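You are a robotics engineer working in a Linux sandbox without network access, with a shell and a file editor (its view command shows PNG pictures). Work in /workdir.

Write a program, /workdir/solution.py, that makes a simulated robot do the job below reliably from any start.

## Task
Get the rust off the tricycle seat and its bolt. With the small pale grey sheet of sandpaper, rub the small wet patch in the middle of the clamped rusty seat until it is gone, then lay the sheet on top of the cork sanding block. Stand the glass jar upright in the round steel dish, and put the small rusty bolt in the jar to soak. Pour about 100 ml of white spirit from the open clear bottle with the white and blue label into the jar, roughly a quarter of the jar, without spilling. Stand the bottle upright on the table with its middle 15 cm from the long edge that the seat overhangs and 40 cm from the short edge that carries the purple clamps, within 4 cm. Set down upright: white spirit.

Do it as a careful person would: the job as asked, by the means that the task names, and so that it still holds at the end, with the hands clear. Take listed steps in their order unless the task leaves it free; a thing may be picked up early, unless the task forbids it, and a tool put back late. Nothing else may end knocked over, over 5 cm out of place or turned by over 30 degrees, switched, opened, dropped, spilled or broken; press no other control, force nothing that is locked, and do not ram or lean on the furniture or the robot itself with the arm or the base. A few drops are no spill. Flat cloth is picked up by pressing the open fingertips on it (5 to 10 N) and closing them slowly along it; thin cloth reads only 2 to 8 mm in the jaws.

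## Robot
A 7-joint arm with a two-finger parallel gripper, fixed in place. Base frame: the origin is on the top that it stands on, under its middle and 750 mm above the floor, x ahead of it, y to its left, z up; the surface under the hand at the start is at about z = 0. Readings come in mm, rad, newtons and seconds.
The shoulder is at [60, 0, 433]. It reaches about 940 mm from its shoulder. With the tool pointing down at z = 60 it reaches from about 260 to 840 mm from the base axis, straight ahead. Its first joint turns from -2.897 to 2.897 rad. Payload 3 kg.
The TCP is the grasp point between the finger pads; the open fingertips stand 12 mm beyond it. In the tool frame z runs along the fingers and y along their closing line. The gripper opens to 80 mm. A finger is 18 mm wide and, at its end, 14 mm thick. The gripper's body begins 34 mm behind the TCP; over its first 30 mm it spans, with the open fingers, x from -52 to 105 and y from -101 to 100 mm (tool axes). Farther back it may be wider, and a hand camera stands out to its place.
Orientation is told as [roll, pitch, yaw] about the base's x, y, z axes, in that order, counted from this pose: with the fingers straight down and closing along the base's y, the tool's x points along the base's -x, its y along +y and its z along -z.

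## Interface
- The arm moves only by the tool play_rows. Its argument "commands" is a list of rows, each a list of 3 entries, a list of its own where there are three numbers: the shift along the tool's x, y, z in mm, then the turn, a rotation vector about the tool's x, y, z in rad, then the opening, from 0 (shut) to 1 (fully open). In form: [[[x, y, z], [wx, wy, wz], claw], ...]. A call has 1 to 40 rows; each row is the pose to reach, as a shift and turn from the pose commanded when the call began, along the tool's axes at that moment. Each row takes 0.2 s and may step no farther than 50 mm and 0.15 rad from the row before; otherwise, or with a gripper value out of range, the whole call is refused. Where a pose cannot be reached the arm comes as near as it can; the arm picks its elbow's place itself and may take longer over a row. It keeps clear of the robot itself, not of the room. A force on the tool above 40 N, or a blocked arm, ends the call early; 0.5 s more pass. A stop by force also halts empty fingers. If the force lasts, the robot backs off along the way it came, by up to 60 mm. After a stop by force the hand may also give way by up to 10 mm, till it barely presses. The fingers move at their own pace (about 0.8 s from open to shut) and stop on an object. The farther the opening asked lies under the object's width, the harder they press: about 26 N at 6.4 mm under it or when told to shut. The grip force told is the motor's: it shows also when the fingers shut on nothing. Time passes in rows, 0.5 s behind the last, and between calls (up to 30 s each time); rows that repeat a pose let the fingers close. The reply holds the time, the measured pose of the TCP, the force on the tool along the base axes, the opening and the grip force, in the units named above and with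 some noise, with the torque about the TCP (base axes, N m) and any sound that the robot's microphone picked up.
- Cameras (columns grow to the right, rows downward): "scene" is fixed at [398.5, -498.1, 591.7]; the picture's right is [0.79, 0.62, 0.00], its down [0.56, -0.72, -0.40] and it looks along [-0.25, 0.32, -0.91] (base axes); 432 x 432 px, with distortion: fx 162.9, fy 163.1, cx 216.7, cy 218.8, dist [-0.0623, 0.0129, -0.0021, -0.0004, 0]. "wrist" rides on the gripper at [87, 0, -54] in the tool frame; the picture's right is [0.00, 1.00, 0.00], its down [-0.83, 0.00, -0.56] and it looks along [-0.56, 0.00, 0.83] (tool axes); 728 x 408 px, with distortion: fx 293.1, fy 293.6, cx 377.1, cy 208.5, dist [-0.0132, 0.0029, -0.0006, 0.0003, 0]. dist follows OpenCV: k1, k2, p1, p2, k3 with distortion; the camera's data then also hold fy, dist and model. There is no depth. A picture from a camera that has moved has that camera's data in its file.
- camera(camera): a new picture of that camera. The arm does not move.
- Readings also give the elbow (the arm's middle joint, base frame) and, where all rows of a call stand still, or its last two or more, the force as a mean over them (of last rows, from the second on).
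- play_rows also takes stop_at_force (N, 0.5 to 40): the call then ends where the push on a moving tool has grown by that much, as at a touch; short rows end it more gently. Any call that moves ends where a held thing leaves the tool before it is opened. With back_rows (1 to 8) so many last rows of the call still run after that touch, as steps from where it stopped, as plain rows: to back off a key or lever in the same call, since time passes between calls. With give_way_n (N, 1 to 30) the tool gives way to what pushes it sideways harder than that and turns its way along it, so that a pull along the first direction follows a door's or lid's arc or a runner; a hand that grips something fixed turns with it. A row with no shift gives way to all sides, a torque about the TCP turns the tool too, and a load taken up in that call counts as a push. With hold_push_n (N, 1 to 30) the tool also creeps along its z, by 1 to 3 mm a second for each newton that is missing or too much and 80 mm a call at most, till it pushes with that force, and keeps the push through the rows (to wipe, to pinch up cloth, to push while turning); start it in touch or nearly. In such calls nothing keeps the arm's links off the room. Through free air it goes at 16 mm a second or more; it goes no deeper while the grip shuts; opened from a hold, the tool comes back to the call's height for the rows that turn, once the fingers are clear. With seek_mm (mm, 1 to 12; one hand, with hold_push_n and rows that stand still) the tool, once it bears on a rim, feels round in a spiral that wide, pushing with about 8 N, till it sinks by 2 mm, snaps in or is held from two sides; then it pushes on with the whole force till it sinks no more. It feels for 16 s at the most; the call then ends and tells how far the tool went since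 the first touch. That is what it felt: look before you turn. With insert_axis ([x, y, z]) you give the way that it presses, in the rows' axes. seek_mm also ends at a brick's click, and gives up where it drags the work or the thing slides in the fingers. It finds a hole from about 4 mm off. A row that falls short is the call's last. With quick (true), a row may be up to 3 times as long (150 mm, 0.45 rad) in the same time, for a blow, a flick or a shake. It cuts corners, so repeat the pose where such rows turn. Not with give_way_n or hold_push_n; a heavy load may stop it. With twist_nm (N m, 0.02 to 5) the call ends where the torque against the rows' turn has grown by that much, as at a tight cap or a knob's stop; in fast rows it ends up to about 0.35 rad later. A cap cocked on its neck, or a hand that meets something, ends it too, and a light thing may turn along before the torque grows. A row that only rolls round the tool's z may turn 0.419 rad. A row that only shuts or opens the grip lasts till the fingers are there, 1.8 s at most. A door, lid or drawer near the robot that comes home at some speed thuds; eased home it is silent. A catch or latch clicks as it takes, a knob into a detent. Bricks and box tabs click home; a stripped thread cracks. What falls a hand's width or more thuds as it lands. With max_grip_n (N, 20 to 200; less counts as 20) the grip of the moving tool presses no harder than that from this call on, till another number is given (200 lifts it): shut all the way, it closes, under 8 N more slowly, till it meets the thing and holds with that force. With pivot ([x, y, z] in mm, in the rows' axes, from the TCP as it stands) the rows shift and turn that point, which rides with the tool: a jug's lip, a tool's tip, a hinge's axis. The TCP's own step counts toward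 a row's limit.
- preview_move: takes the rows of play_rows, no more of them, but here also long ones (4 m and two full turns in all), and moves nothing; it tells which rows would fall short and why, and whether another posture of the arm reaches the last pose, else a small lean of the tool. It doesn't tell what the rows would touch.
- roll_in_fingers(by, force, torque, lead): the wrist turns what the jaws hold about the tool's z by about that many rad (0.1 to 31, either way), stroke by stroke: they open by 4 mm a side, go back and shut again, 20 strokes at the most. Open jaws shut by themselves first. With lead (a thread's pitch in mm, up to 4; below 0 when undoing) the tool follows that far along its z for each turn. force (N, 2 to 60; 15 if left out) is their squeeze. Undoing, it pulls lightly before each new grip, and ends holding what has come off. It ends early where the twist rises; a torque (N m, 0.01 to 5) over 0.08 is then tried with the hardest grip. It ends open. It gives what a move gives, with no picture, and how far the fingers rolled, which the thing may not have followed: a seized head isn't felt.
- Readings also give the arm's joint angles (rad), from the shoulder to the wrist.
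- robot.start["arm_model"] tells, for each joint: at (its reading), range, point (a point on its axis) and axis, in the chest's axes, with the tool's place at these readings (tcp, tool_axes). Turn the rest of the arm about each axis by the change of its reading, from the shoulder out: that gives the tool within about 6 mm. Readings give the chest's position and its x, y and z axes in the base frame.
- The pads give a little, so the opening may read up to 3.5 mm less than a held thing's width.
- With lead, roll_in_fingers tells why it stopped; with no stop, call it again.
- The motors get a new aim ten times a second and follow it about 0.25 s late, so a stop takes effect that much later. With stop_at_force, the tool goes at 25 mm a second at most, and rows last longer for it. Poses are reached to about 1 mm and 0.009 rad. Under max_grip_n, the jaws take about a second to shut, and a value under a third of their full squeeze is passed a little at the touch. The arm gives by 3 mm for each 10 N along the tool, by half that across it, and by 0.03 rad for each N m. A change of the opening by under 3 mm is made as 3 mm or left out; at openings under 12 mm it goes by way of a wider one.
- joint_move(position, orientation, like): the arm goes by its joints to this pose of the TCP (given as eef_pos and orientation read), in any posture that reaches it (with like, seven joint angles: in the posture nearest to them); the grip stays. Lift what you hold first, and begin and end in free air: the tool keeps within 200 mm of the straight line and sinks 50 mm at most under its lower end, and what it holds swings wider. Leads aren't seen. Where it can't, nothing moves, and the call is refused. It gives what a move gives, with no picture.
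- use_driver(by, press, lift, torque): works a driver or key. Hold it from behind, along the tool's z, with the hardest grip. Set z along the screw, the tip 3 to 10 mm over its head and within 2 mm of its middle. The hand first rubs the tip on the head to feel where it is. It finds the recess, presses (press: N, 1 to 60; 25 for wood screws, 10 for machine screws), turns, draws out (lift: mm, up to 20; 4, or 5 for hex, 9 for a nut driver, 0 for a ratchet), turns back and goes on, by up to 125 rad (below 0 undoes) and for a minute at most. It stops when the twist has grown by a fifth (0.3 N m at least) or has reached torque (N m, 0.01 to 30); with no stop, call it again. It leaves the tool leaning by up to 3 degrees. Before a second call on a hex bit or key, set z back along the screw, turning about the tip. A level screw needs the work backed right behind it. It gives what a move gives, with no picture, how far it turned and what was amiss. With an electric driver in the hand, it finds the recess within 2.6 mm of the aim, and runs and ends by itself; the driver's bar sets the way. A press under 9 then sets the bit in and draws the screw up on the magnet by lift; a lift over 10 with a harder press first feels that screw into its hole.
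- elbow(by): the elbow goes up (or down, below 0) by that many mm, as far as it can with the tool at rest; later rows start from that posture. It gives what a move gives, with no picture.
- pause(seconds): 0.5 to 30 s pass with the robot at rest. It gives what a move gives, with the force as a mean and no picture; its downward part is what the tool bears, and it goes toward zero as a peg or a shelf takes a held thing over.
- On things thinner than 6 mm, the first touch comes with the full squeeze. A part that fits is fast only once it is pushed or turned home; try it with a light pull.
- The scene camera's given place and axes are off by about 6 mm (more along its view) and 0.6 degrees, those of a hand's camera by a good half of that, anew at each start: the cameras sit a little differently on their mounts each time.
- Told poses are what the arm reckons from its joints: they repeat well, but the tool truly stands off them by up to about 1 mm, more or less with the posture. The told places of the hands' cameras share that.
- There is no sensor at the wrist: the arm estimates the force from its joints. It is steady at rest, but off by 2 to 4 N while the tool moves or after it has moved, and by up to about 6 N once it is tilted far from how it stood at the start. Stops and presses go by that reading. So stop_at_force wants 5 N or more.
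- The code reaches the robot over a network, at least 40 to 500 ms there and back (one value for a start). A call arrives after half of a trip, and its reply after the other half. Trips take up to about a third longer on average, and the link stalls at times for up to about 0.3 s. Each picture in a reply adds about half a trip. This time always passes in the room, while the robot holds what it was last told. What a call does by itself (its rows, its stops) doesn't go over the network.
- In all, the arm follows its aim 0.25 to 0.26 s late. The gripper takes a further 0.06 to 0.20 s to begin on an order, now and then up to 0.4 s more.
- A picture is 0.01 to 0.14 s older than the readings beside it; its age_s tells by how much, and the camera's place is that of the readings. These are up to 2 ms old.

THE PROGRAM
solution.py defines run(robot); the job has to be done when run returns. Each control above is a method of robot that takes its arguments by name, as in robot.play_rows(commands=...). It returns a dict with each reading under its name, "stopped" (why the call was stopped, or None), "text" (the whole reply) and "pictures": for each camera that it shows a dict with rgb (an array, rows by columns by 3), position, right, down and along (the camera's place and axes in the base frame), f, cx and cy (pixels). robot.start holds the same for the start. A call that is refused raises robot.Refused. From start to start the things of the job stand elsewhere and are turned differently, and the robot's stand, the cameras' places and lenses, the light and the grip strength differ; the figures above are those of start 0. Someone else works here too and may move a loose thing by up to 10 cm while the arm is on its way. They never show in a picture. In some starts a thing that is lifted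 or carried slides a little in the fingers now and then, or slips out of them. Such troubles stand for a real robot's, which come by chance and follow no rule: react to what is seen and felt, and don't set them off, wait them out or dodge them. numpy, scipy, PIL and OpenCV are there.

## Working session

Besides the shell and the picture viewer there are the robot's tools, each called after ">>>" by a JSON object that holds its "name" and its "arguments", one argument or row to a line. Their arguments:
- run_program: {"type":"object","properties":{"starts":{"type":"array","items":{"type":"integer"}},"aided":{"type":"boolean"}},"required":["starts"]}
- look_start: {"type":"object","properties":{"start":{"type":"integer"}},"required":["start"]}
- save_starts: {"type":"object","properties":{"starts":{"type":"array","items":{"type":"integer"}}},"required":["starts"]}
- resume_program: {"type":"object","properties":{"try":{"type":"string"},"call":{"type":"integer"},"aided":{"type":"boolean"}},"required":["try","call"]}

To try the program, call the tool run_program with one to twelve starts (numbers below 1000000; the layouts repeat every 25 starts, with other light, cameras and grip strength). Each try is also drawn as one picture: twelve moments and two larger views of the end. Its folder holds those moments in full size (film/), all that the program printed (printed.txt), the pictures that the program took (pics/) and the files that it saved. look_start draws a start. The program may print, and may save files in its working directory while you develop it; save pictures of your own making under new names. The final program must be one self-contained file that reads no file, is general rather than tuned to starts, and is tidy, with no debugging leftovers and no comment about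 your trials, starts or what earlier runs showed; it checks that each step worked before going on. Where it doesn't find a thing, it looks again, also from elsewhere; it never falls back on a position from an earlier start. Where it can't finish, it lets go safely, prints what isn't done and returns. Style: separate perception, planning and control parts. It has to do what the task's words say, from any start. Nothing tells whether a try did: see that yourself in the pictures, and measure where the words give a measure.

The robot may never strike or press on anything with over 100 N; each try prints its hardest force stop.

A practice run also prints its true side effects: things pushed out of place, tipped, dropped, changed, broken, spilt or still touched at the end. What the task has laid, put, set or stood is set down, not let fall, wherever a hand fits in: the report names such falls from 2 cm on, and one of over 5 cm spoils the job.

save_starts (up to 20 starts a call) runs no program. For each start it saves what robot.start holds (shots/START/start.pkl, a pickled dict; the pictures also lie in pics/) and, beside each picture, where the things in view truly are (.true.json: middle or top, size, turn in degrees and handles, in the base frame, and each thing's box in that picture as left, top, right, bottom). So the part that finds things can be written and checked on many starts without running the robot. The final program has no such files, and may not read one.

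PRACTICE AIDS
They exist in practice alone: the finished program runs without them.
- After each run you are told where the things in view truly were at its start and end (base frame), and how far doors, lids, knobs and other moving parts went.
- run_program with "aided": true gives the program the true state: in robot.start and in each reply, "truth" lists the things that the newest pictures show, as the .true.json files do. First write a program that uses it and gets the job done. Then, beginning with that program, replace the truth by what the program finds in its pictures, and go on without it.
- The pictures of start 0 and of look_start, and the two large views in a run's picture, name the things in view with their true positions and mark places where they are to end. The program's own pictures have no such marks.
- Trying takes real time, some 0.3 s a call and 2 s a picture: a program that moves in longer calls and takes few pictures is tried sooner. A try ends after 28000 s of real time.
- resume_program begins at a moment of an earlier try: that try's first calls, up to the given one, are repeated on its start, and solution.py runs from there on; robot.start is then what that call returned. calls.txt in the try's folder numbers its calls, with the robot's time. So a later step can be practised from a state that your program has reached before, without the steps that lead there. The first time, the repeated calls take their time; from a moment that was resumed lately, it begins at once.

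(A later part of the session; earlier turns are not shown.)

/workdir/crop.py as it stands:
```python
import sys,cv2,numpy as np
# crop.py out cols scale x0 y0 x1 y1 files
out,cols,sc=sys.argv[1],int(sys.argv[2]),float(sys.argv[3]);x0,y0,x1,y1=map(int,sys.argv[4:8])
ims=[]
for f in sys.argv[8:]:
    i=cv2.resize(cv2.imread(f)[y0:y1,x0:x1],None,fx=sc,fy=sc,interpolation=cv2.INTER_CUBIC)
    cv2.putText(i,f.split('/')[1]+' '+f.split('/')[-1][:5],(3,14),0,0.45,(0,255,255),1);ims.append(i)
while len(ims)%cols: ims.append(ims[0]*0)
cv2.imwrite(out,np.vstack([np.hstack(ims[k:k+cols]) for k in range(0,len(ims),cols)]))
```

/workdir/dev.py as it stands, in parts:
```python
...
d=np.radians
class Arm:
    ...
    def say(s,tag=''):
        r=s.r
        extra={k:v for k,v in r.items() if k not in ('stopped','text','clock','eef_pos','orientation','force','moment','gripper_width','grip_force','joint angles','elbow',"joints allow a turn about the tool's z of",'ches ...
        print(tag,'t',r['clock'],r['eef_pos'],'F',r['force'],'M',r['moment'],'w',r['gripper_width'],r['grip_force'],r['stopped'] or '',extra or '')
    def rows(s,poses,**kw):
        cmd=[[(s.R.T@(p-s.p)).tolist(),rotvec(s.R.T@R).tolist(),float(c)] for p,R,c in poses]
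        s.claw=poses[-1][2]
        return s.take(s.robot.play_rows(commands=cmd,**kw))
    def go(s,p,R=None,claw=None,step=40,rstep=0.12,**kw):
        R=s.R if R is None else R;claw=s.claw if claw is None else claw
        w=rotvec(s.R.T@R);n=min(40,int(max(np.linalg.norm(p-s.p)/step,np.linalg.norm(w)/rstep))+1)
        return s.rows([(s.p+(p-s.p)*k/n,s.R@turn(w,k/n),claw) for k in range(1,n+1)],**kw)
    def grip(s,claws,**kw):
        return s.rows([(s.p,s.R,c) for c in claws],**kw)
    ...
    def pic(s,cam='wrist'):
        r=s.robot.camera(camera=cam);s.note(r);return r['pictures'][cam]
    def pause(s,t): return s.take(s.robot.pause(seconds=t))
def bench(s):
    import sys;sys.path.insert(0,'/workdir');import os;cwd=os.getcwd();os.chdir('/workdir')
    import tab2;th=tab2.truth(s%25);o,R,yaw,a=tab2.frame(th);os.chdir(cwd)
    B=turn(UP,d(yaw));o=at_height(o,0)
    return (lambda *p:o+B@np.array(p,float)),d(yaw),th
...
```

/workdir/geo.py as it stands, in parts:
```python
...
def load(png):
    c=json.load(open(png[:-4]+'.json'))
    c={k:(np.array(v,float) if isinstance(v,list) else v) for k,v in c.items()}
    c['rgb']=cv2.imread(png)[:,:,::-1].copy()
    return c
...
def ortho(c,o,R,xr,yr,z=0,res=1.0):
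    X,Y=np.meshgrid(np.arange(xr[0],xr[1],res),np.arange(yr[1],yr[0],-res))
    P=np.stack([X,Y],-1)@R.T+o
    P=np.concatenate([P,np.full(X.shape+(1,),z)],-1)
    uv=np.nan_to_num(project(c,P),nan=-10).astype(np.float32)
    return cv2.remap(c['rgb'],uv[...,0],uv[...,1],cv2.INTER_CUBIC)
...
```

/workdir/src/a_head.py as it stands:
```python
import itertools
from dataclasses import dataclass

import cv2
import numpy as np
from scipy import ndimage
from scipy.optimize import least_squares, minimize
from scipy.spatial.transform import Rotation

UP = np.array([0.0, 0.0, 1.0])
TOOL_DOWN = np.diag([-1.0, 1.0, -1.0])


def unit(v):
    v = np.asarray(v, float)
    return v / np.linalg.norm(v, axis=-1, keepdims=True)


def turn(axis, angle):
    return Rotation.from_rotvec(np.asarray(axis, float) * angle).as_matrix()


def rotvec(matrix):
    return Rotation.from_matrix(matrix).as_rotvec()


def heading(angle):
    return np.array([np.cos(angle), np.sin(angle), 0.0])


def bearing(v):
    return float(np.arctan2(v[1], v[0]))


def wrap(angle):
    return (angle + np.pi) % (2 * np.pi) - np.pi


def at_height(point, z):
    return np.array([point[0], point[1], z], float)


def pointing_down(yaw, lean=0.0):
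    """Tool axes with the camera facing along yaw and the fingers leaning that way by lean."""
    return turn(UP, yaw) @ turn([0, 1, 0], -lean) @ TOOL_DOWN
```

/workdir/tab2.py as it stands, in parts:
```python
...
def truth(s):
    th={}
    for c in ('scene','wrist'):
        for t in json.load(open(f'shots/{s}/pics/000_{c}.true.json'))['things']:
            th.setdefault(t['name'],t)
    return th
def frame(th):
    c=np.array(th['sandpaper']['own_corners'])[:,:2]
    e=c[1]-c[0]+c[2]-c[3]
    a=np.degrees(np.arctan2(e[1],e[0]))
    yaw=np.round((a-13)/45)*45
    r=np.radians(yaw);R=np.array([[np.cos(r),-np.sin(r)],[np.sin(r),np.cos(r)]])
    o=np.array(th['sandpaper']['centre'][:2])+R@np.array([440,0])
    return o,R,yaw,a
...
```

View /workdir/v/a.png

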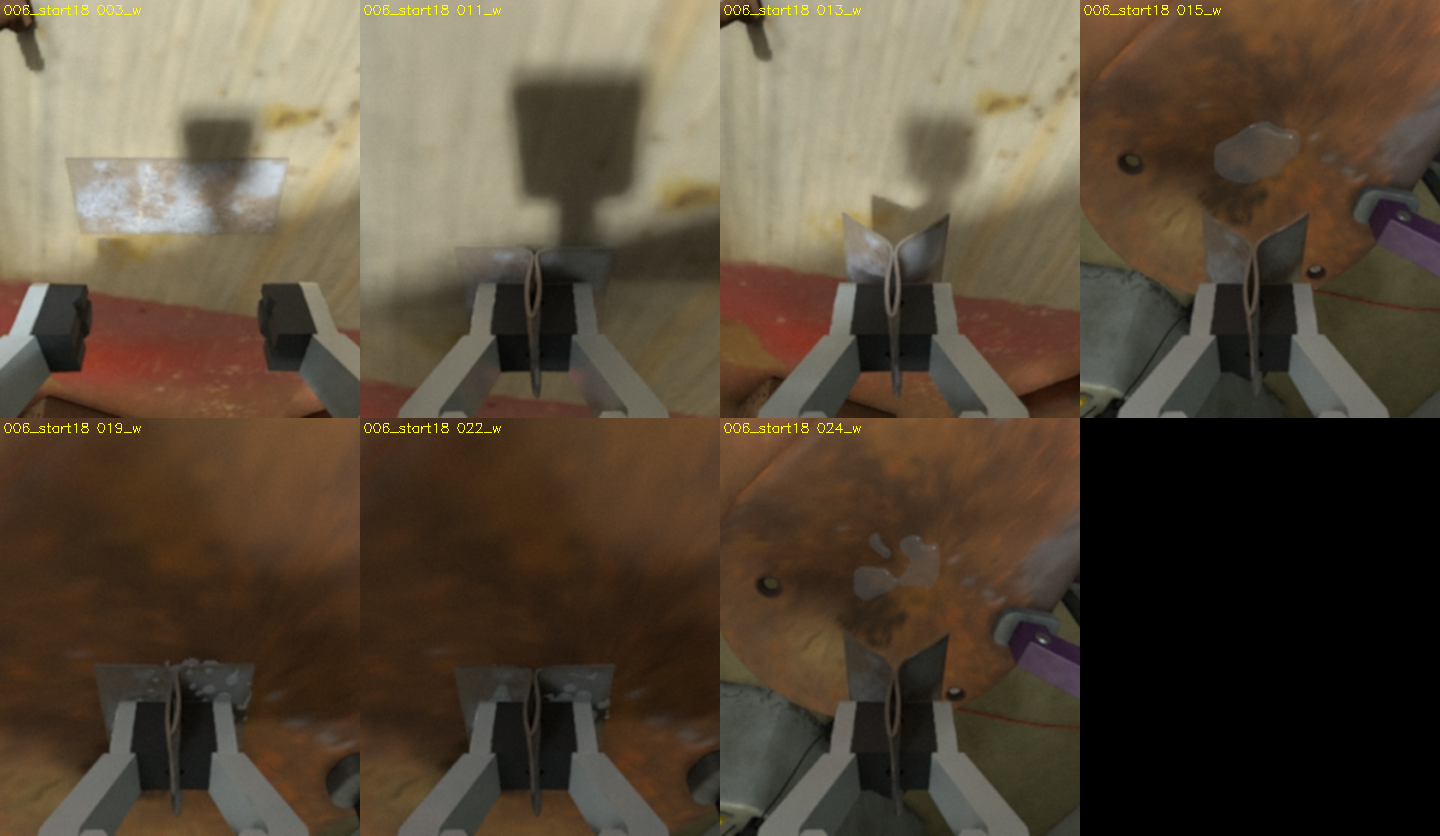

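```bash
cd /workdir; sed -i "s/r\['stopped'\] or '',extra or '')/(r['stopped'] or '')[:60],{k:v for k,v in extra.items() if not k.startswith('stopped')} or '')/" dev.py; cat > solution.py <<'E'
import sys;sys.path.insert(0,'/workdir')
from dev import *
def run(robot):
    a=Arm(robot);W,yaw,th=bench(18);a.claw=0
    def sheet():
        t=a.truth['sandpaper'];print('   ',{k:v for k,v in t.items() if k not in('name','corners','box')})
    az=bearing(W(-620,236,0))-d(20)
    R=pointing_down(az)
    for k in range(3):
        a.go(W(-620,236,40),R)
        a.go(W(-620,236,20),step=3,stop_at_force=5);a.say('touch')
        p=a.p.copy()
        pts=[p]+[p+R[:,0]*r*np.cos(t)+R[:,1]*r*np.sin(t) for t,r in zip(np.arange(24)*0.8,[8]+[15]*23)]+[p]
        a.rows([(q,R,0) for q in pts],hold_push_n=7);a.say('rub')
        a.go(W(-620,236,120),R);a.pic();sheet()
    b=np.array(th['sanding block']['centre']);R=pointing_down(d(th['sanding block']['yaw']+90))
    a.go(at_height(b,120),R);a.pic()
    a.go(at_height(b,62),R)
    a.go(at_height(b,35),step=3,stop_at_force=5);a.say('touch')
    a.grip([0]*3+list(np.linspace(0.05,46/80,16))+[46/80]*2,hold_push_n=3);a.say('spread');a.pic();sheet()
    a.go(a.p+[0,0,60],step=10);a.pic();sheet()
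    a.pause(3);a.pic();sheet()
E
```

```text
(no output)
```

>>> {"name": "resume_program", "arguments": {
  "try": "006_start18",
  "call": 19,
  "aided": true
}}

```text
start 18: the program ran to its end; ended at 92 s after 25 calls; force stops 0; side effects: none; picture: runs/007_start18/film.png
truly, at the start (base frame, mm): sandpaper middle [380.0, 270.0, 1.0], its own corners [[352.0, 307.0, 0.0], [371.0, 225.0, 0.0], [408.0, 233.0, 0.0], [389.0, 315.0, 0.0]], 100% lying open; sanding block middle [608.0, 259.0, 15.0], turned -113.0 degrees; glass jar middle [267.0, 430.0, 50.0], turned 8.0 degrees; steel parts dish middle [187.0, 169.0, 21.0], turned 94.0 degrees; rusty bolt middle [323.0, 208.0, 15.0], turned 168.0 degrees; white spirit bottle middle [533.0, 110.0, 122.0], turned -97.0 degrees
truly, at the end (base frame, mm): sandpaper middle [608.0, 259.0, 34.0], its own corners [[605.0, 299.0, 33.0], [576.0, 233.0, 30.0], [611.0, 219.0, 30.0], [640.0, 283.0, 32.0]], 99% lying open; sanding block middle [608.0, 259.0, 15.0], turned -113.0 degrees; glass jar middle [267.0, 430.0, 50.0], turned 8.0 degrees; steel parts dish middle [187.0, 169.0, 21.0], turned 94.0 degrees; white spirit bottle middle [533.0, 110.0, 122.0], turned -97.0 degrees; tricycle seat middle [594.0, 450.0, 8.0], turned -90.0 degrees; corner bar clamp middle [631.0, 551.0, -112.0], turned -88.0 degrees; side bar clamp middle [467.0, 545.0, -112.0], turned -77.0 degrees; corner clamp release lever middle [629.0, 589.0, -40.0], turned to -0.0 degrees (shut 0.0, open 12.0); work lamp middle [515.0, -98.0, 142.0], turned 88.0 degrees; corner clamp jaw middle [629.0, 584.0, -72.0], slid to 45.6 (shut 0.0, open 195.0); battery pack middle [515.0, -98.0, 28.0], turned 88.0 degrees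; lamp head middle [515.0, -91.0, 218.0], turned to 0.0 degrees (shut -30.0, open 30.0); side clamp release lever middle [458.0, 583.0, -40.0], turned to -0.0 degrees (shut 0.0, open 12.0); side clamp jaw middle [460.0, 577.0, -72.0], slid to 45.6 (shut 0.0, open 195.0); corner clamp trigger middle [627.0, 638.0, -93.0], turned to -0.0 degrees (shut 0.0, open 17.0)
truly, parts that move: lamp head turns from -30 (shut) to 30 (open) degrees: 0 at the start, 0 to 0 on the way, 0 at the end; lamp button slides from 0 (shut) to 4 (open) mm: -0 at the start, -0 to -0 on the way, -0 at the end; side clamp release lever turns from 0 (shut) to 12 (open) degrees: -0 at the start, -0 to -0 on the way, -0 at the end; side clamp jaw slides from 0 (shut) to 195 (open) mm: 45.6 at the start, 45.6 to 45.6 on the way, 45.6 at the end; side clamp trigger turns from 0 (shut) to 17 (open) degrees: -0 at the start, -0 to -0 on the way, -0 at the end; corner clamp release lever turns from 0 (shut) to 12 (open) degrees: -0 at the start, -0 to -0 on the way, -0 at the end; corner clamp jaw slides from 0 (shut) to 195 (open) mm: 45.6 at the start, 45.6 to 45.6 on the way, 45.6 at the end; corner clamp trigger turns from 0 (shut) to 17 (open) degrees: -0 at the start, -0 to -0 on the way, -0 at the end
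touch t 36.5 [617.0, 450.6, 29.7] F [-1.8, -2.8, 1.5] M [0.18, 0.01, -0.1] w 2.3 26.3 stopped in row 6: the force on the tool changed by as much a 
rub t 42.4 [616.2, 449.7, 29.6] F [-2.5, -3.1, 7.3] M [0.02, -0.08, -0.05] w 2.3 26.1  
    {'centre': [616.0, 451.0, 103.0], 'top_z': 124.0, 'own_corners': [[593.0, 461.0, 89.0], [602.0, 430.0, 89.0], [639.0, 441.0, 89.0], [630.0, 471.0, 89.0]], 'lies_open': 0.47}
touch t 47.0 [616.3, 450.5, 29.7] F [0.3, 0.5, 2.7] M [-0.05, 0.11, -0.1] w 2.3 26.0 stopped in row 6: the force on the tool changed by as much a 
rub t 52.8 [617.0, 449.7, 29.7] F [-2.3, -4.7, 9.0] M [0.11, -0.04, -0.02] w 2.3 26.3  
    {'centre': [615.0, 450.0, 103.0], 'top_z': 124.0, 'own_corners': [[592.0, 460.0, 89.0], [601.0, 430.0, 88.0], [638.0, 440.0, 89.0], [629.0, 470.0, 88.0]], 'lies_open': 0.48}
touch t 57.1 [616.1, 449.9, 29.9] F [-0.6, -1.0, 1.3] M [-0.1, -0.04, -0.05] w 2.3 25.9 stopped in row 5: the force on the tool changed by as much a 
rub t 63.0 [616.6, 450.2, 29.8] F [-2.2, -3.8, 7.6] M [0.12, -0.05, -0.07] w 2.3 26.1  
    {'centre': [616.0, 449.0, 103.0], 'top_z': 125.0, 'own_corners': [[593.0, 459.0, 90.0], [602.0, 429.0, 89.0], [639.0, 439.0, 89.0], [630.0, 470.0, 89.0]], 'lies_open': 0.47}
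touch t 70.0 [607.9, 258.5, 43.8] F [-0.7, 0.8, 3.6] M [-0.16, -0.03, 0.02] w 2.3 25.7 stopped in row 9: the force on the tool changed by as much a 
spread t 85.4 [608.3, 259.4, 43.5] F [-1.4, 0.4, 4.3] M [-0.11, -0.01, -0.13] w 45.6 0.0  {'mean force': [-1.34, 0.55, 2.95]}
    {'centre': [609.0, 260.0, 33.0], 'top_z': 43.0, 'own_corners': [[608.0, 303.0, 30.0], [576.0, 231.0, 31.0], [612.0, 217.0, 30.0], [642.0, 287.0, 31.0]], 'lies_open': 1.0}
    {'centre': [608.0, 259.0, 34.0], 'top_z': 46.0, 'own_corners': [[605.0, 299.0, 33.0], [576.0, 233.0, 30.0], [611.0, 219.0, 30.0], [640.0, 283.0, 32.0]], 'lies_open': 0.99}
    {'centre': [608.0, 259.0, 34.0], 'top_z': 46.0, 'own_corners': [[605.0, 299.0, 33.0], [576.0, 233.0, 30.0], [611.0, 219.0, 30.0], [640.0, 283.0, 32.0]], 'lies_open': 0.99}
```

```bash
cd /workdir; python3 crop.py v/a.png 4 1.2 227 30 527 330 $(ls runs/007_start18/pics/*wrist.png | tail -7)
```

```text
(no output)
```

View /workdir/v/a.png

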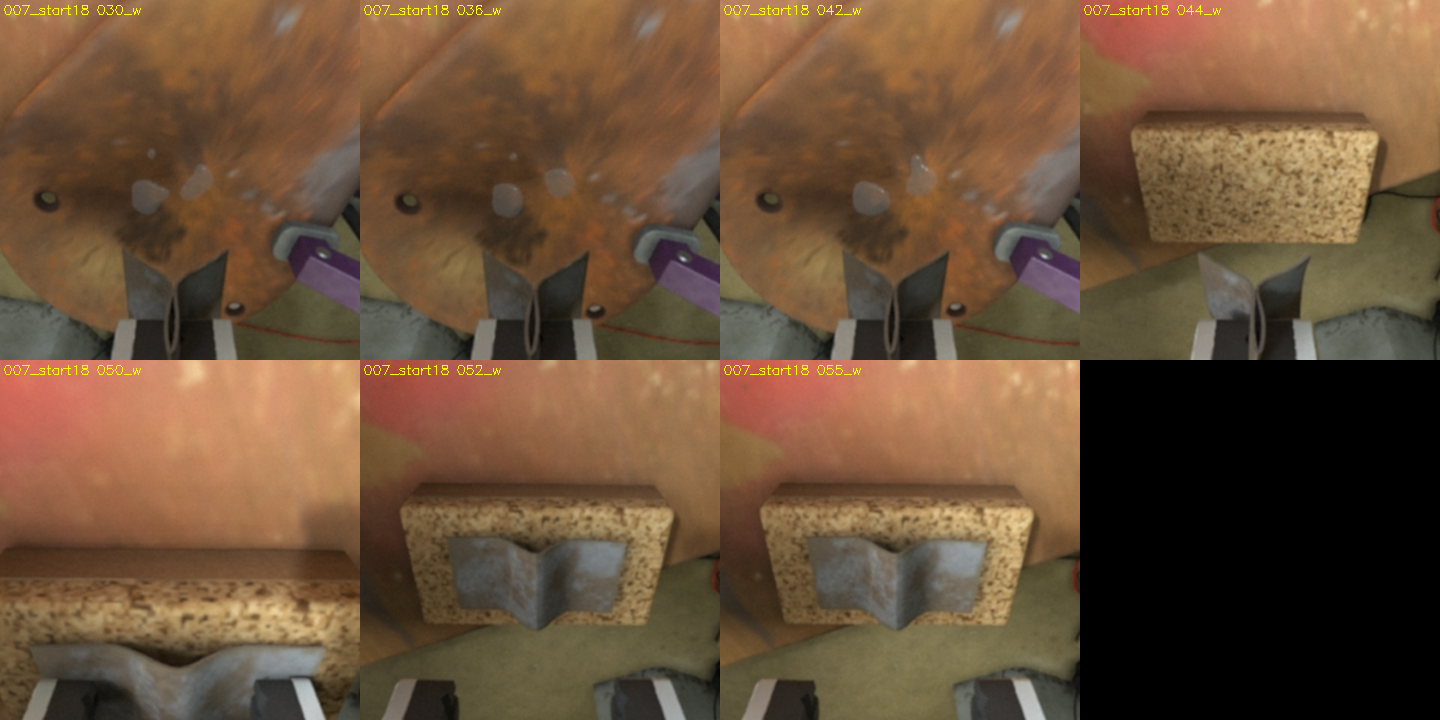

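```bash
cd /workdir; sed -n '1,3p;13,18p' runs/007_start18/calls.txt | tr '\n' ';'; cat > solution.py <<'E'
import sys;sys.path.insert(0,'/workdir')
from dev import *
def run(robot):
    a=Arm(robot);W,yaw,th=bench(18);a.claw=0
    az=bearing(W(-620,236,0))-d(20)
    R=pointing_down(az)
    def rub(pts,f,tag):
        c=W(-620,236,0);X,Y=R[:,0],R[:,1]
        P=[c+X*x+Y*y for x,y in pts]
        a.go(at_height(P[0],40),R)
        a.go(at_height(P[0],20),step=3,stop_at_force=5)
        for i in range(0,len(P),40):
            z=a.p[2]
            a.rows([(at_height(q,z),R,0) for q in P[i:i+40]],hold_push_n=f)
        a.say(tag)
        a.go(a.p+[0,0,30],R)
        a.go(W(-620,236,120),R);a.pic()
    line=lambda p,q,n:[tuple(np.array(p)+(np.array(q)-np.array(p))*k/n) for k in range(n+1)]
    rub(line((20,0),(-20,0),4)+line((-20,0),(30,0),5),7,'A')
    rub(line((30,0),(30,-25),3)+line((30,-25),(-25,-25),5),7,'B')
    a.pause(30);a.pic()
    pts=[]
    for k,y in enumerate((20,10,0,-10,-20,-30)): pts+=line((35*(-1)**k,y),(-35*(-1)**k,y),6)
    rub(pts,7,'C')
    rub(pts,14,'D')
    rub(pts,3,'E')
    a.pause(30);a.pic()
E
```

```text
1 1.2 s play_rows;2 3.6 s play_rows;3 3.7 s camera;13 24.9 s camera;14 26.0 s play_rows;15 29.2 s play_rows;16 29.3 s camera;17 32.0 s play_rows;18 32.1 s camera;
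```

>>> {"name": "resume_program", "arguments": {
  "try": "006_start18",
  "call": 19
}}

```text
start 18: the program ran to its end; ended at 156 s after 37 calls; force stops 0; side effects: sandpaper is still touched; picture: runs/008_start18/film.png
truly, at the start (base frame, mm): sandpaper middle [380.0, 270.0, 1.0], its own corners [[352.0, 307.0, 0.0], [371.0, 225.0, 0.0], [408.0, 233.0, 0.0], [389.0, 315.0, 0.0]], 100% lying open; sanding block middle [608.0, 259.0, 15.0], turned -113.0 degrees; glass jar middle [267.0, 430.0, 50.0], turned 8.0 degrees; steel parts dish middle [187.0, 169.0, 21.0], turned 94.0 degrees; rusty bolt middle [323.0, 208.0, 15.0], turned 168.0 degrees; white spirit bottle middle [533.0, 110.0, 122.0], turned -97.0 degrees
truly, at the end (base frame, mm): sandpaper middle [617.0, 450.0, 106.0], its own corners [[594.0, 460.0, 92.0], [603.0, 429.0, 93.0], [640.0, 439.0, 93.0], [631.0, 470.0, 92.0]], 47% lying open; sanding block middle [608.0, 259.0, 15.0], turned -113.0 degrees; glass jar middle [267.0, 430.0, 50.0], turned 8.0 degrees; steel parts dish middle [187.0, 169.0, 21.0], turned 94.0 degrees; white spirit bottle middle [533.0, 110.0, 122.0], turned -97.0 degrees; tricycle seat middle [594.0, 450.0, 8.0], turned -90.0 degrees; corner bar clamp middle [631.0, 551.0, -112.0], turned -88.0 degrees; corner clamp release lever middle [629.0, 589.0, -40.0], turned to -0.0 degrees (shut 0.0, open 12.0); side bar clamp middle [467.0, 545.0, -112.0], turned -77.0 degrees; corner clamp jaw middle [629.0, 584.0, -72.0], slid to 45.6 (shut 0.0, open 195.0); side clamp release lever middle [458.0, 583.0, -40.0], turned to -0.0 degrees (shut 0.0, open 12.0); side clamp jaw middle [460.0, 577.0, -72.0], slid to 45.6 (shut 0.0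, open 195.0); corner clamp trigger middle [627.0, 638.0, -93.0], turned to -0.0 degrees (shut 0.0, open 17.0); side clamp trigger middle [448.0, 630.0, -93.0], turned to -0.0 degrees (shut 0.0, open 17.0)
truly, parts that move: corner clamp release lever turns from 0 (shut) to 12 (open) degrees: -0 at the start, -0 to -0 on the way, -0 at the end; corner clamp jaw slides from 0 (shut) to 195 (open) mm: 45.6 at the start, 45.6 to 45.6 on the way, 45.6 at the end; side clamp release lever turns from 0 (shut) to 12 (open) degrees: -0 at the start, -0 to -0 on the way, -0 at the end; side clamp jaw slides from 0 (shut) to 195 (open) mm: 45.6 at the start, 45.6 to 45.6 on the way, 45.6 at the end; corner clamp trigger turns from 0 (shut) to 17 (open) degrees: -0 at the start, -0 to -0 on the way, -0 at the end; side clamp trigger turns from 0 (shut) to 17 (open) degrees: -0 at the start, -0 to -0 on the way, -0 at the end
A t 39.3 [589.0, 441.9, 29.6] F [2.6, 0.0, 7.0] M [0.03, 0.06, 0.02] w 2.3 26.1  
B t 47.1 [646.8, 433.0, 29.7] F [-2.7, -0.3, 7.2] M [-0.16, -0.07, 0.0] w 2.3 25.8  
C t 92.9 [590.8, 411.0, 29.6] F [2.2, 0.4, 8.3] M [0.09, -0.12, 0.02] w 2.3 25.9  
D t 107.9 [589.7, 411.9, 29.6] F [4.9, 1.8, 13.1] M [0.04, -0.07, -0.06] w 2.3 25.9  
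E t 123.0 [590.4, 410.9, 29.8] F [1.4, -0.4, 3.6] M [-0.03, 0.17, 0.02] w 2.3 25.6
```

```bash
cd /workdir; python3 crop.py v/a.png 4 1.2 227 60 527 300 $(ls runs/008_start18/pics/*wrist.png | tail -7)
```

```text
(no output)
```

View /workdir/v/a.png

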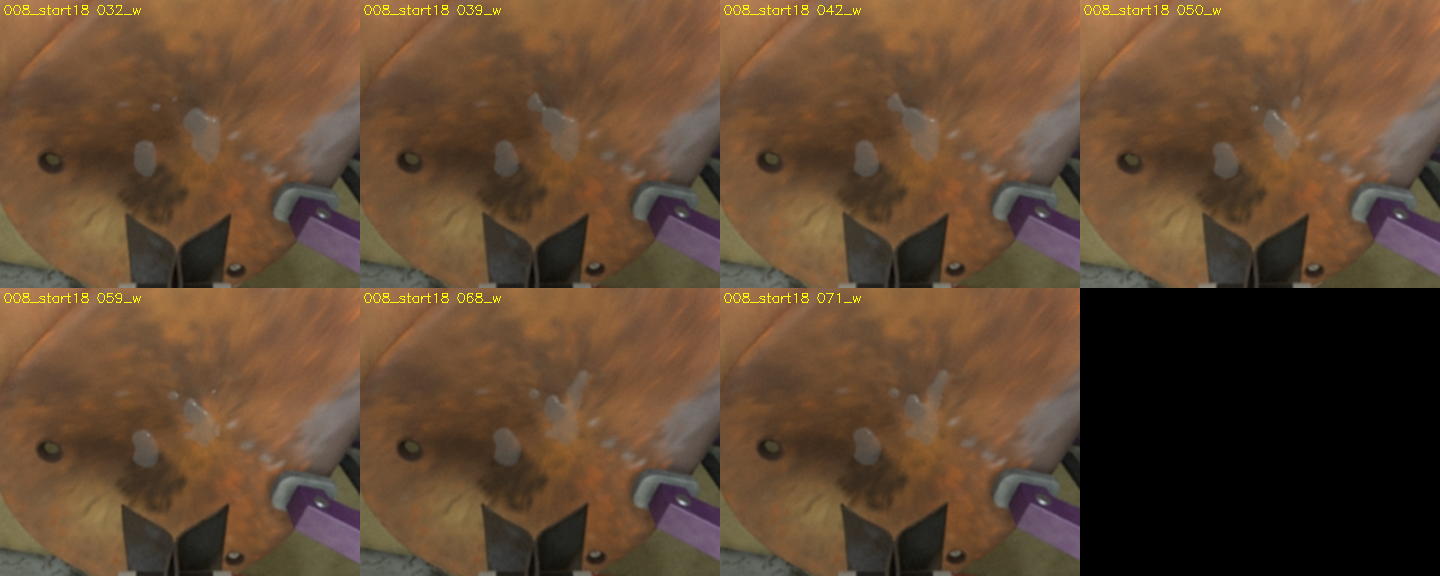

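```bash
cd /workdir; cat > solution.py <<'E'
import sys;sys.path.insert(0,'/workdir')
from dev import *
def run(robot):
    a=Arm(robot);W,yaw,th=bench(18);w=22/80;a.claw=w
    def sheet():
        t=a.truth['sandpaper'];print('   ',{k:v for k,v in t.items() if k not in('name','corners','box')})
    a.go(W(-440,0,20));a.pause(0.5)
    a.go(W(-440,0,5),step=2,stop_at_force=5)
    a.grip([w]*4+list(np.linspace(w,0,8))+[0]*2,hold_push_n=7);a.say('pinch')
    a.go(a.p+[0,0,60],step=15);a.say('lift');a.pic();sheet()
    az=bearing(W(-620,236,0))-d(20)
    R=pointing_down(az)
    a.go(W(-620,236,120),R);a.pic()
    def rub(pts,f,tag):
        c=W(-620,236,0);X,Y=R[:,0],R[:,1]
        P=[c+X*x+Y*y for x,y in pts]
        a.go(at_height(P[0],40),R,step=20)
        a.go(at_height(P[0],20),step=3,stop_at_force=5)
        for i in range(0,len(P),40):
            z=a.p[2]
            a.rows([(at_height(q,z),R,0) for q in P[i:i+40]],hold_push_n=f)
        a.say(tag)
        a.go(a.p+[0,0,30],R)
        a.go(W(-620,236,120),R);a.pic();sheet()
    line=lambda p,q,n:[tuple(np.array(p)+(np.array(q)-np.array(p))*k/n) for k in range(n+1)]
    rub(line((40,0),(-40,0),16),7,'A')
    rub(line((40,0),(-40,0),16),7,'B')
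    pts=[]
    for k,y in enumerate((20,10,0,-10,-20,-30)): pts+=line((35*(-1)**k,y),(-35*(-1)**k,y),6)
    rub(pts,7,'C')
    rub(pts,7,'D')
E
```

```text
(no output)
```

>>> {"name": "resume_program", "arguments": {
  "try": "006_start18",
  "call": 3,
  "aided": true
}}

```text
start 18: the program ran to its end; ended at 68 s after 34 calls; force stops 0; side effects: sandpaper is still touched; picture: runs/009_start18/film.png
truly, at the start (base frame, mm): sandpaper middle [380.0, 270.0, 1.0], its own corners [[352.0, 307.0, 0.0], [371.0, 225.0, 0.0], [408.0, 233.0, 0.0], [389.0, 315.0, 0.0]], 100% lying open; sanding block middle [608.0, 259.0, 15.0], turned -113.0 degrees; glass jar middle [267.0, 430.0, 50.0], turned 8.0 degrees; steel parts dish middle [187.0, 169.0, 21.0], turned 94.0 degrees; rusty bolt middle [323.0, 208.0, 15.0], turned 168.0 degrees; white spirit bottle middle [533.0, 110.0, 122.0], turned -97.0 degrees
truly, at the end (base frame, mm): sandpaper middle [615.0, 451.0, 97.0], its own corners [[591.0, 466.0, 83.0], [603.0, 426.0, 82.0], [639.0, 437.0, 82.0], [628.0, 475.0, 82.0]], 59% lying open; sanding block middle [608.0, 259.0, 15.0], turned -113.0 degrees; glass jar middle [267.0, 430.0, 50.0], turned 8.0 degrees; steel parts dish middle [187.0, 169.0, 21.0], turned 94.0 degrees; white spirit bottle middle [533.0, 110.0, 122.0], turned -97.0 degrees; tricycle seat middle [594.0, 450.0, 8.0], turned -90.0 degrees; corner bar clamp middle [631.0, 551.0, -112.0], turned -88.0 degrees; corner clamp release lever middle [629.0, 589.0, -40.0], turned to -0.0 degrees (shut 0.0, open 12.0); side bar clamp middle [467.0, 545.0, -112.0], turned -77.0 degrees; corner clamp jaw middle [629.0, 584.0, -72.0], slid to 45.6 (shut 0.0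, open 195.0); side clamp release lever middle [458.0, 583.0, -40.0], turned to -0.0 degrees (shut 0.0, open 12.0); side clamp jaw middle [460.0, 577.0, -72.0], slid to 45.6 (shut 0.0, open 195.0); corner clamp trigger middle [627.0, 638.0, -93.0], turned to -0.0 degrees (shut 0.0, open 17.0); side clamp trigger middle [448.0, 630.0, -93.0], turned to -0.0 degrees (shut 0.0, open 17.0)
truly, parts that move: lamp head turns from -30 (shut) to 30 (open) degrees: 0 at the start, 0 to 0 on the way, 0 at the end; lamp button slides from 0 (shut) to 4 (open) mm: -0 at the start, -0 to -0 on the way, -0 at the end; side clamp release lever turns from 0 (shut) to 12 (open) degrees: -0 at the start, -0 to -0 on the way, -0 at the end; side clamp jaw slides from 0 (shut) to 195 (open) mm: 45.6 at the start, 45.6 to 45.6 on the way, 45.6 at the end; side clamp trigger turns from 0 (shut) to 17 (open) degrees: -0 at the start, -0 to -0 on the way, -0 at the end; corner clamp release lever turns from 0 (shut) to 12 (open) degrees: -0 at the start, -0 to -0 on the way, -0 at the end; corner clamp jaw slides from 0 (shut) to 195 (open) mm: 45.6 at the start, 45.6 to 45.6 on the way, 45.6 at the end; corner clamp trigger turns from 0 (shut) to 17 (open) degrees: -0 at the start, -0 to -0 on the way, -0 at the end
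pinch t 13.2 [380.1, 270.0, 13.7] F [-0.1, -0.6, 4.8] M [-0.02, 0.04, 0.08] w 1.9 25.8  {'mean force': [-0.81, 0.69, 6.98]}
lift t 14.9 [379.5, 269.7, 72.3] F [-0.4, -1.2, 1.5] M [0.11, -0.03, -0.14] w 1.9 25.9  
    {'centre': [379.0, 269.0, 50.0], 'top_z': 70.0, 'own_corners': [[356.0, 287.0, 36.0], [365.0, 244.0, 36.0], [402.0, 253.0, 36.0], [393.0, 295.0, 36.0]], 'lies_open': 0.64}
A t 25.1 [653.8, 462.2, 29.6] F [-2.8, -3.0, 6.9] M [0.0, 0.16, -0.02] w 1.9 26.3  
    {'centre': [616.0, 450.0, 98.0], 'top_z': 118.0, 'own_corners': [[592.0, 465.0, 83.0], [604.0, 425.0, 84.0], [640.0, 437.0, 82.0], [629.0, 475.0, 83.0]], 'lies_open': 0.59}
B t 34.8 [654.2, 462.2, 29.7] F [-3.6, -3.8, 7.8] M [0.24, -0.02, -0.04] w 1.9 25.7  
    {'centre': [616.0, 450.0, 97.0], 'top_z': 117.0, 'own_corners': [[592.0, 465.0, 82.0], [603.0, 425.0, 82.0], [640.0, 436.0, 82.0], [628.0, 475.0, 82.0]], 'lies_open': 0.6}
C t 50.3 [589.9, 411.0, 29.9] F [3.7, 0.2, 5.5] M [-0.05, 0.15, -0.01] w 1.9 26.2  
    {'centre': [616.0, 450.0, 98.0], 'top_z': 118.0, 'own_corners': [[592.0, 465.0, 83.0], [603.0, 425.0, 83.0], [640.0, 436.0, 82.0], [628.0, 475.0, 83.0]], 'lies_open': 0.6}
D t 65.5 [590.9, 411.8, 29.9] F [1.7, -0.6, 7.1] M [0.03, 0.02, -0.04] w 1.9 26.2  
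    {'centre': [615.0, 451.0, 97.0], 'top_z': 117.0, 'own_corners': [[591.0, 466.0, 83.0], [603.0, 426.0, 82.0], [639.0, 437.0, 82.0], [628.0, 475.0, 82.0]], 'lies_open': 0.59}
```

```bash
cd /workdir; python3 crop.py v/a.png 3 1.5 227 60 527 330 $(ls runs/009_start18/pics/*wrist.png | tail -6)
```

```text
(no output)
```

View /workdir/v/a.png

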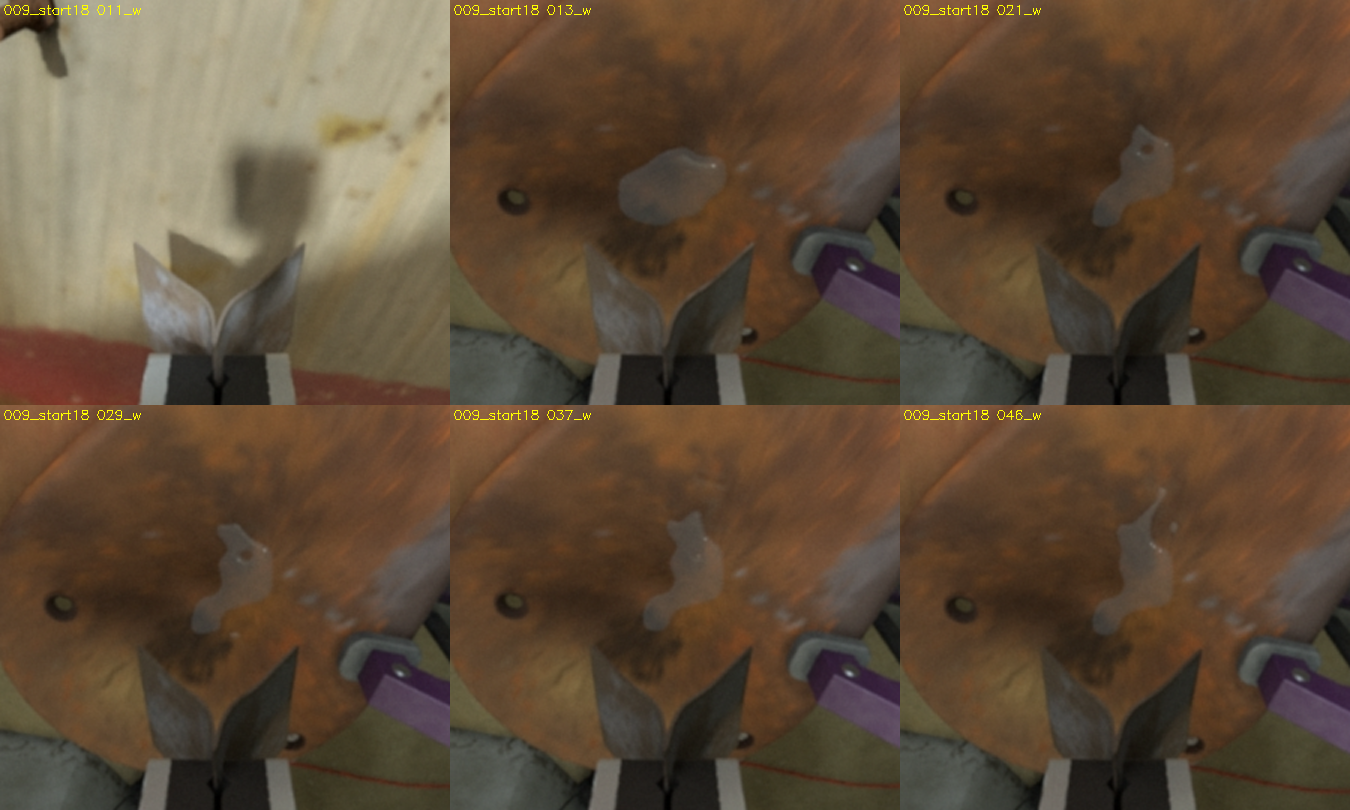

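```bash
cd /workdir; sed -n '4,12p' runs/009_start18/calls.txt | tr '\n' ';'; cat > solution.py <<'E'
import sys;sys.path.insert(0,'/workdir')
from dev import *
def run(robot):
    a=Arm(robot);W,yaw,th=bench(18);w=22/80;a.claw=0
    def sheet():
        t=a.truth['sandpaper'];print('   ',{k:v for k,v in t.items() if k not in('name','corners','box')})
    az=bearing(W(-620,236,0))-d(20)
    R=pointing_down(az)
    c=W(-620,236,0)
    def look():
        a.go(at_height(c,85),R);a.pic()
    a.go(at_height(c,40),R,step=20)
    a.go(at_height(c,20),step=3,stop_at_force=5)
    a.grip([0]*2+list(np.linspace(0.05,w,5))+[w]*2,hold_push_n=3);a.say('spread')
    look();sheet()
    a.pause(10);a.pic();a.pause(30);a.pic()
    a.go(at_height(c,40),R,step=20)
    a.go(at_height(c,20),step=3,stop_at_force=5)
    a.grip([w]*4+list(np.linspace(w,0,8))+[0]*2,hold_push_n=7);a.say('pinch')
    a.go(at_height(c,120),R);a.pic();sheet()
    for f in (2,20):
        a.go(at_height(c,40),R,step=20)
        a.go(at_height(c,20),step=3,stop_at_force=5)
        a.grip([0]*40,hold_push_n=f);a.say('dwell')
        a.go(at_height(c,120),R);a.pic()
E
```

```text
4 5.2 s play_rows;5 6.3 s pause;6 8.0 s play_rows;7 13.2 s play_rows;8 14.9 s play_rows;9 15.0 s camera;10 17.3 s play_rows;11 17.4 s camera;12 19.3 s play_rows;
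```

>>> {"name": "resume_program", "arguments": {
  "try": "009_start18",
  "call": 11,
  "aided": true
}}

```text
start 18: the program ran to its end; ended at 102 s after 24 calls; force stops 0; side effects: sandpaper is still touched; picture: runs/010_start18/film.png
truly, at the start (base frame, mm): sandpaper middle [380.0, 270.0, 1.0], its own corners [[352.0, 307.0, 0.0], [371.0, 225.0, 0.0], [408.0, 233.0, 0.0], [389.0, 315.0, 0.0]], 100% lying open; sanding block middle [608.0, 259.0, 15.0], turned -113.0 degrees; glass jar middle [267.0, 430.0, 50.0], turned 8.0 degrees; steel parts dish middle [187.0, 169.0, 21.0], turned 94.0 degrees; rusty bolt middle [323.0, 208.0, 15.0], turned 168.0 degrees; white spirit bottle middle [533.0, 110.0, 122.0], turned -97.0 degrees
truly, at the end (base frame, mm): sandpaper middle [613.0, 447.0, 86.0], its own corners [[588.0, 462.0, 71.0], [601.0, 418.0, 76.0], [636.0, 431.0, 72.0], [625.0, 473.0, 71.0]], 63% lying open; sanding block middle [608.0, 259.0, 15.0], turned -113.0 degrees; glass jar middle [267.0, 430.0, 50.0], turned 8.0 degrees; steel parts dish middle [187.0, 169.0, 21.0], turned 94.0 degrees; white spirit bottle middle [533.0, 110.0, 122.0], turned -97.0 degrees; tricycle seat middle [594.0, 450.0, 8.0], turned -90.0 degrees; corner bar clamp middle [631.0, 551.0, -112.0], turned -88.0 degrees; corner clamp release lever middle [629.0, 589.0, -40.0], turned to -0.0 degrees (shut 0.0, open 12.0); side bar clamp middle [467.0, 545.0, -112.0], turned -77.0 degrees; corner clamp jaw middle [629.0, 584.0, -72.0], slid to 45.6 (shut 0.0, open 195.0); side clamp release lever middle [458.0, 583.0, -40.0], turned to -0.0 degrees (shut 0.0, open 12.0); side clamp jaw middle [460.0, 577.0, -72.0], slid to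 45.6 (shut 0.0, open 195.0); corner clamp trigger middle [627.0, 638.0, -93.0], turned to -0.0 degrees (shut 0.0, open 17.0); side clamp trigger middle [448.0, 630.0, -93.0], turned to -0.0 degrees (shut 0.0, open 17.0)
truly, parts that move: lamp head turns from -30 (shut) to 30 (open) degrees: 0 at the start, 0 to 0 on the way, 0 at the end; lamp button slides from 0 (shut) to 4 (open) mm: -0 at the start, -0 to -0 on the way, -0 at the end; side clamp release lever turns from 0 (shut) to 12 (open) degrees: -0 at the start, -0 to -0 on the way, -0 at the end; side clamp jaw slides from 0 (shut) to 195 (open) mm: 45.6 at the start, 45.6 to 45.6 on the way, 45.6 at the end; side clamp trigger turns from 0 (shut) to 17 (open) degrees: -0 at the start, -0 to -0 on the way, -0 at the end; corner clamp release lever turns from 0 (shut) to 12 (open) degrees: -0 at the start, -0 to -0 on the way, -0 at the end; corner clamp jaw slides from 0 (shut) to 195 (open) mm: 45.6 at the start, 45.6 to 45.6 on the way, 45.6 at the end; corner clamp trigger turns from 0 (shut) to 17 (open) degrees: -0 at the start, -0 to -0 on the way, -0 at the end
spread t 23.7 [615.9, 449.7, 29.9] F [-0.2, 0.3, 2.7] M [-0.01, -0.06, -0.05] w 21.7 0.0  {'mean force': [-0.34, 0.17, 2.8]}
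    {'centre': [614.0, 453.0, 17.0], 'top_z': 25.0, 'own_corners': [[586.0, 484.0, 16.0], [606.0, 412.0, 16.0], [643.0, 423.0, 16.0], [623.0, 494.0, 16.0]], 'lies_open': 1.0}
pinch t 73.6 [616.1, 450.8, 29.6] F [0.6, 0.1, 6.6] M [0.01, 0.12, -0.11] w 1.9 26.1  {'mean force': [0.43, -0.07, 6.56]}
    {'centre': [616.0, 449.0, 95.0], 'top_z': 114.0, 'own_corners': [[592.0, 464.0, 80.0], [604.0, 420.0, 84.0], [640.0, 433.0, 81.0], [628.0, 474.0, 79.0]], 'lies_open': 0.64}
dwell t 87.2 [616.5, 449.9, 29.6] F [0.0, 0.4, 3.4] M [-0.1, 0.11, -0.13] w 1.9 26.2  {'mean force': [0.47, 0.58, 1.99]}
dwell t 100.5 [620.0, 452.7, 29.5] F [-1.4, -1.0, 19.6] M [-0.07, 0.05, 0.08] w 1.9 26.2  {'mean force': [-3.29, -2.14, 19.37]}
```

```bash
cd /workdir; python3 crop.py v/a.png 3 1.5 227 60 527 330 $(ls runs/010_start18/pics/*wrist.png | tail -6)
```

```text
(no output)
```

View /workdir/v/a.png

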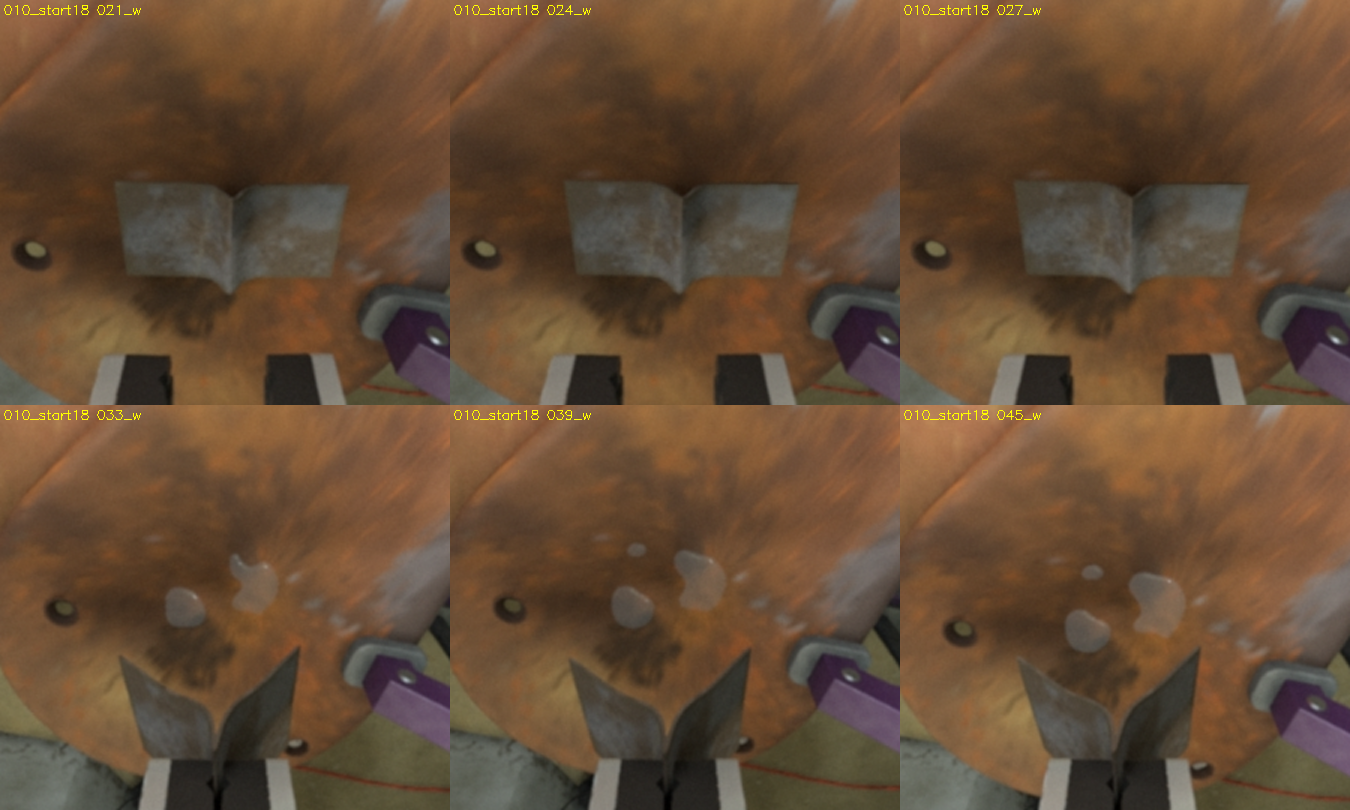

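```bash
cd /workdir; python3 - <<'E'
from geo import *
import glob
def sheet(f,corners,z):
    c=load(f);C=np.array(corners,float)[:,:2];o=C.mean(0);e=C[1]-C[0]+C[2]-C[3];e/=np.linalg.norm(e);R=np.array([[e[0],-e[1]],[e[1],e[0]]])
    im=ortho(c,o,R,(-55,55),(-30,30),z,0.25).astype(float)
    return np.clip(im*200/np.percentile(im,99),0,255).astype(np.uint8)
a=sheet('runs/006_start18/pics/003_wrist.png',[[352,307],[371,225],[408,233],[389,315]],0)
b=sheet('runs/010_start18/pics/021_wrist.png',[[586.0, 484.0], [606.0, 412.0], [643.0, 423.0], [623.0, 494.0]],16)
c=sheet('runs/007_start18/pics/055_wrist.png',[[605.0, 299.0], [576.0, 233.0], [611.0, 219.0], [640.0, 283.0]],31)
from tab2 import *
o,R,_,_=frame(truth(18))
def seat(f):
    c=load(f);return ortho(c,o,R,(-660,-572),(190,278),16,0.4)
s=[seat(f'runs/{n}_wrist.png') for n in ('006_start18/pics/015','006_start18/pics/024','007_start18/pics/042','008_start18/pics/071','009_start18/pics/046','010_start18/pics/045')]
s=np.clip(np.hstack(s)*1.6,0,255).astype(np.uint8)
cv2.imwrite('v/a.png',np.vstack([np.hstack([a,b,c]),s])[:,:,::-1])
E
```

```text
(no output)
```

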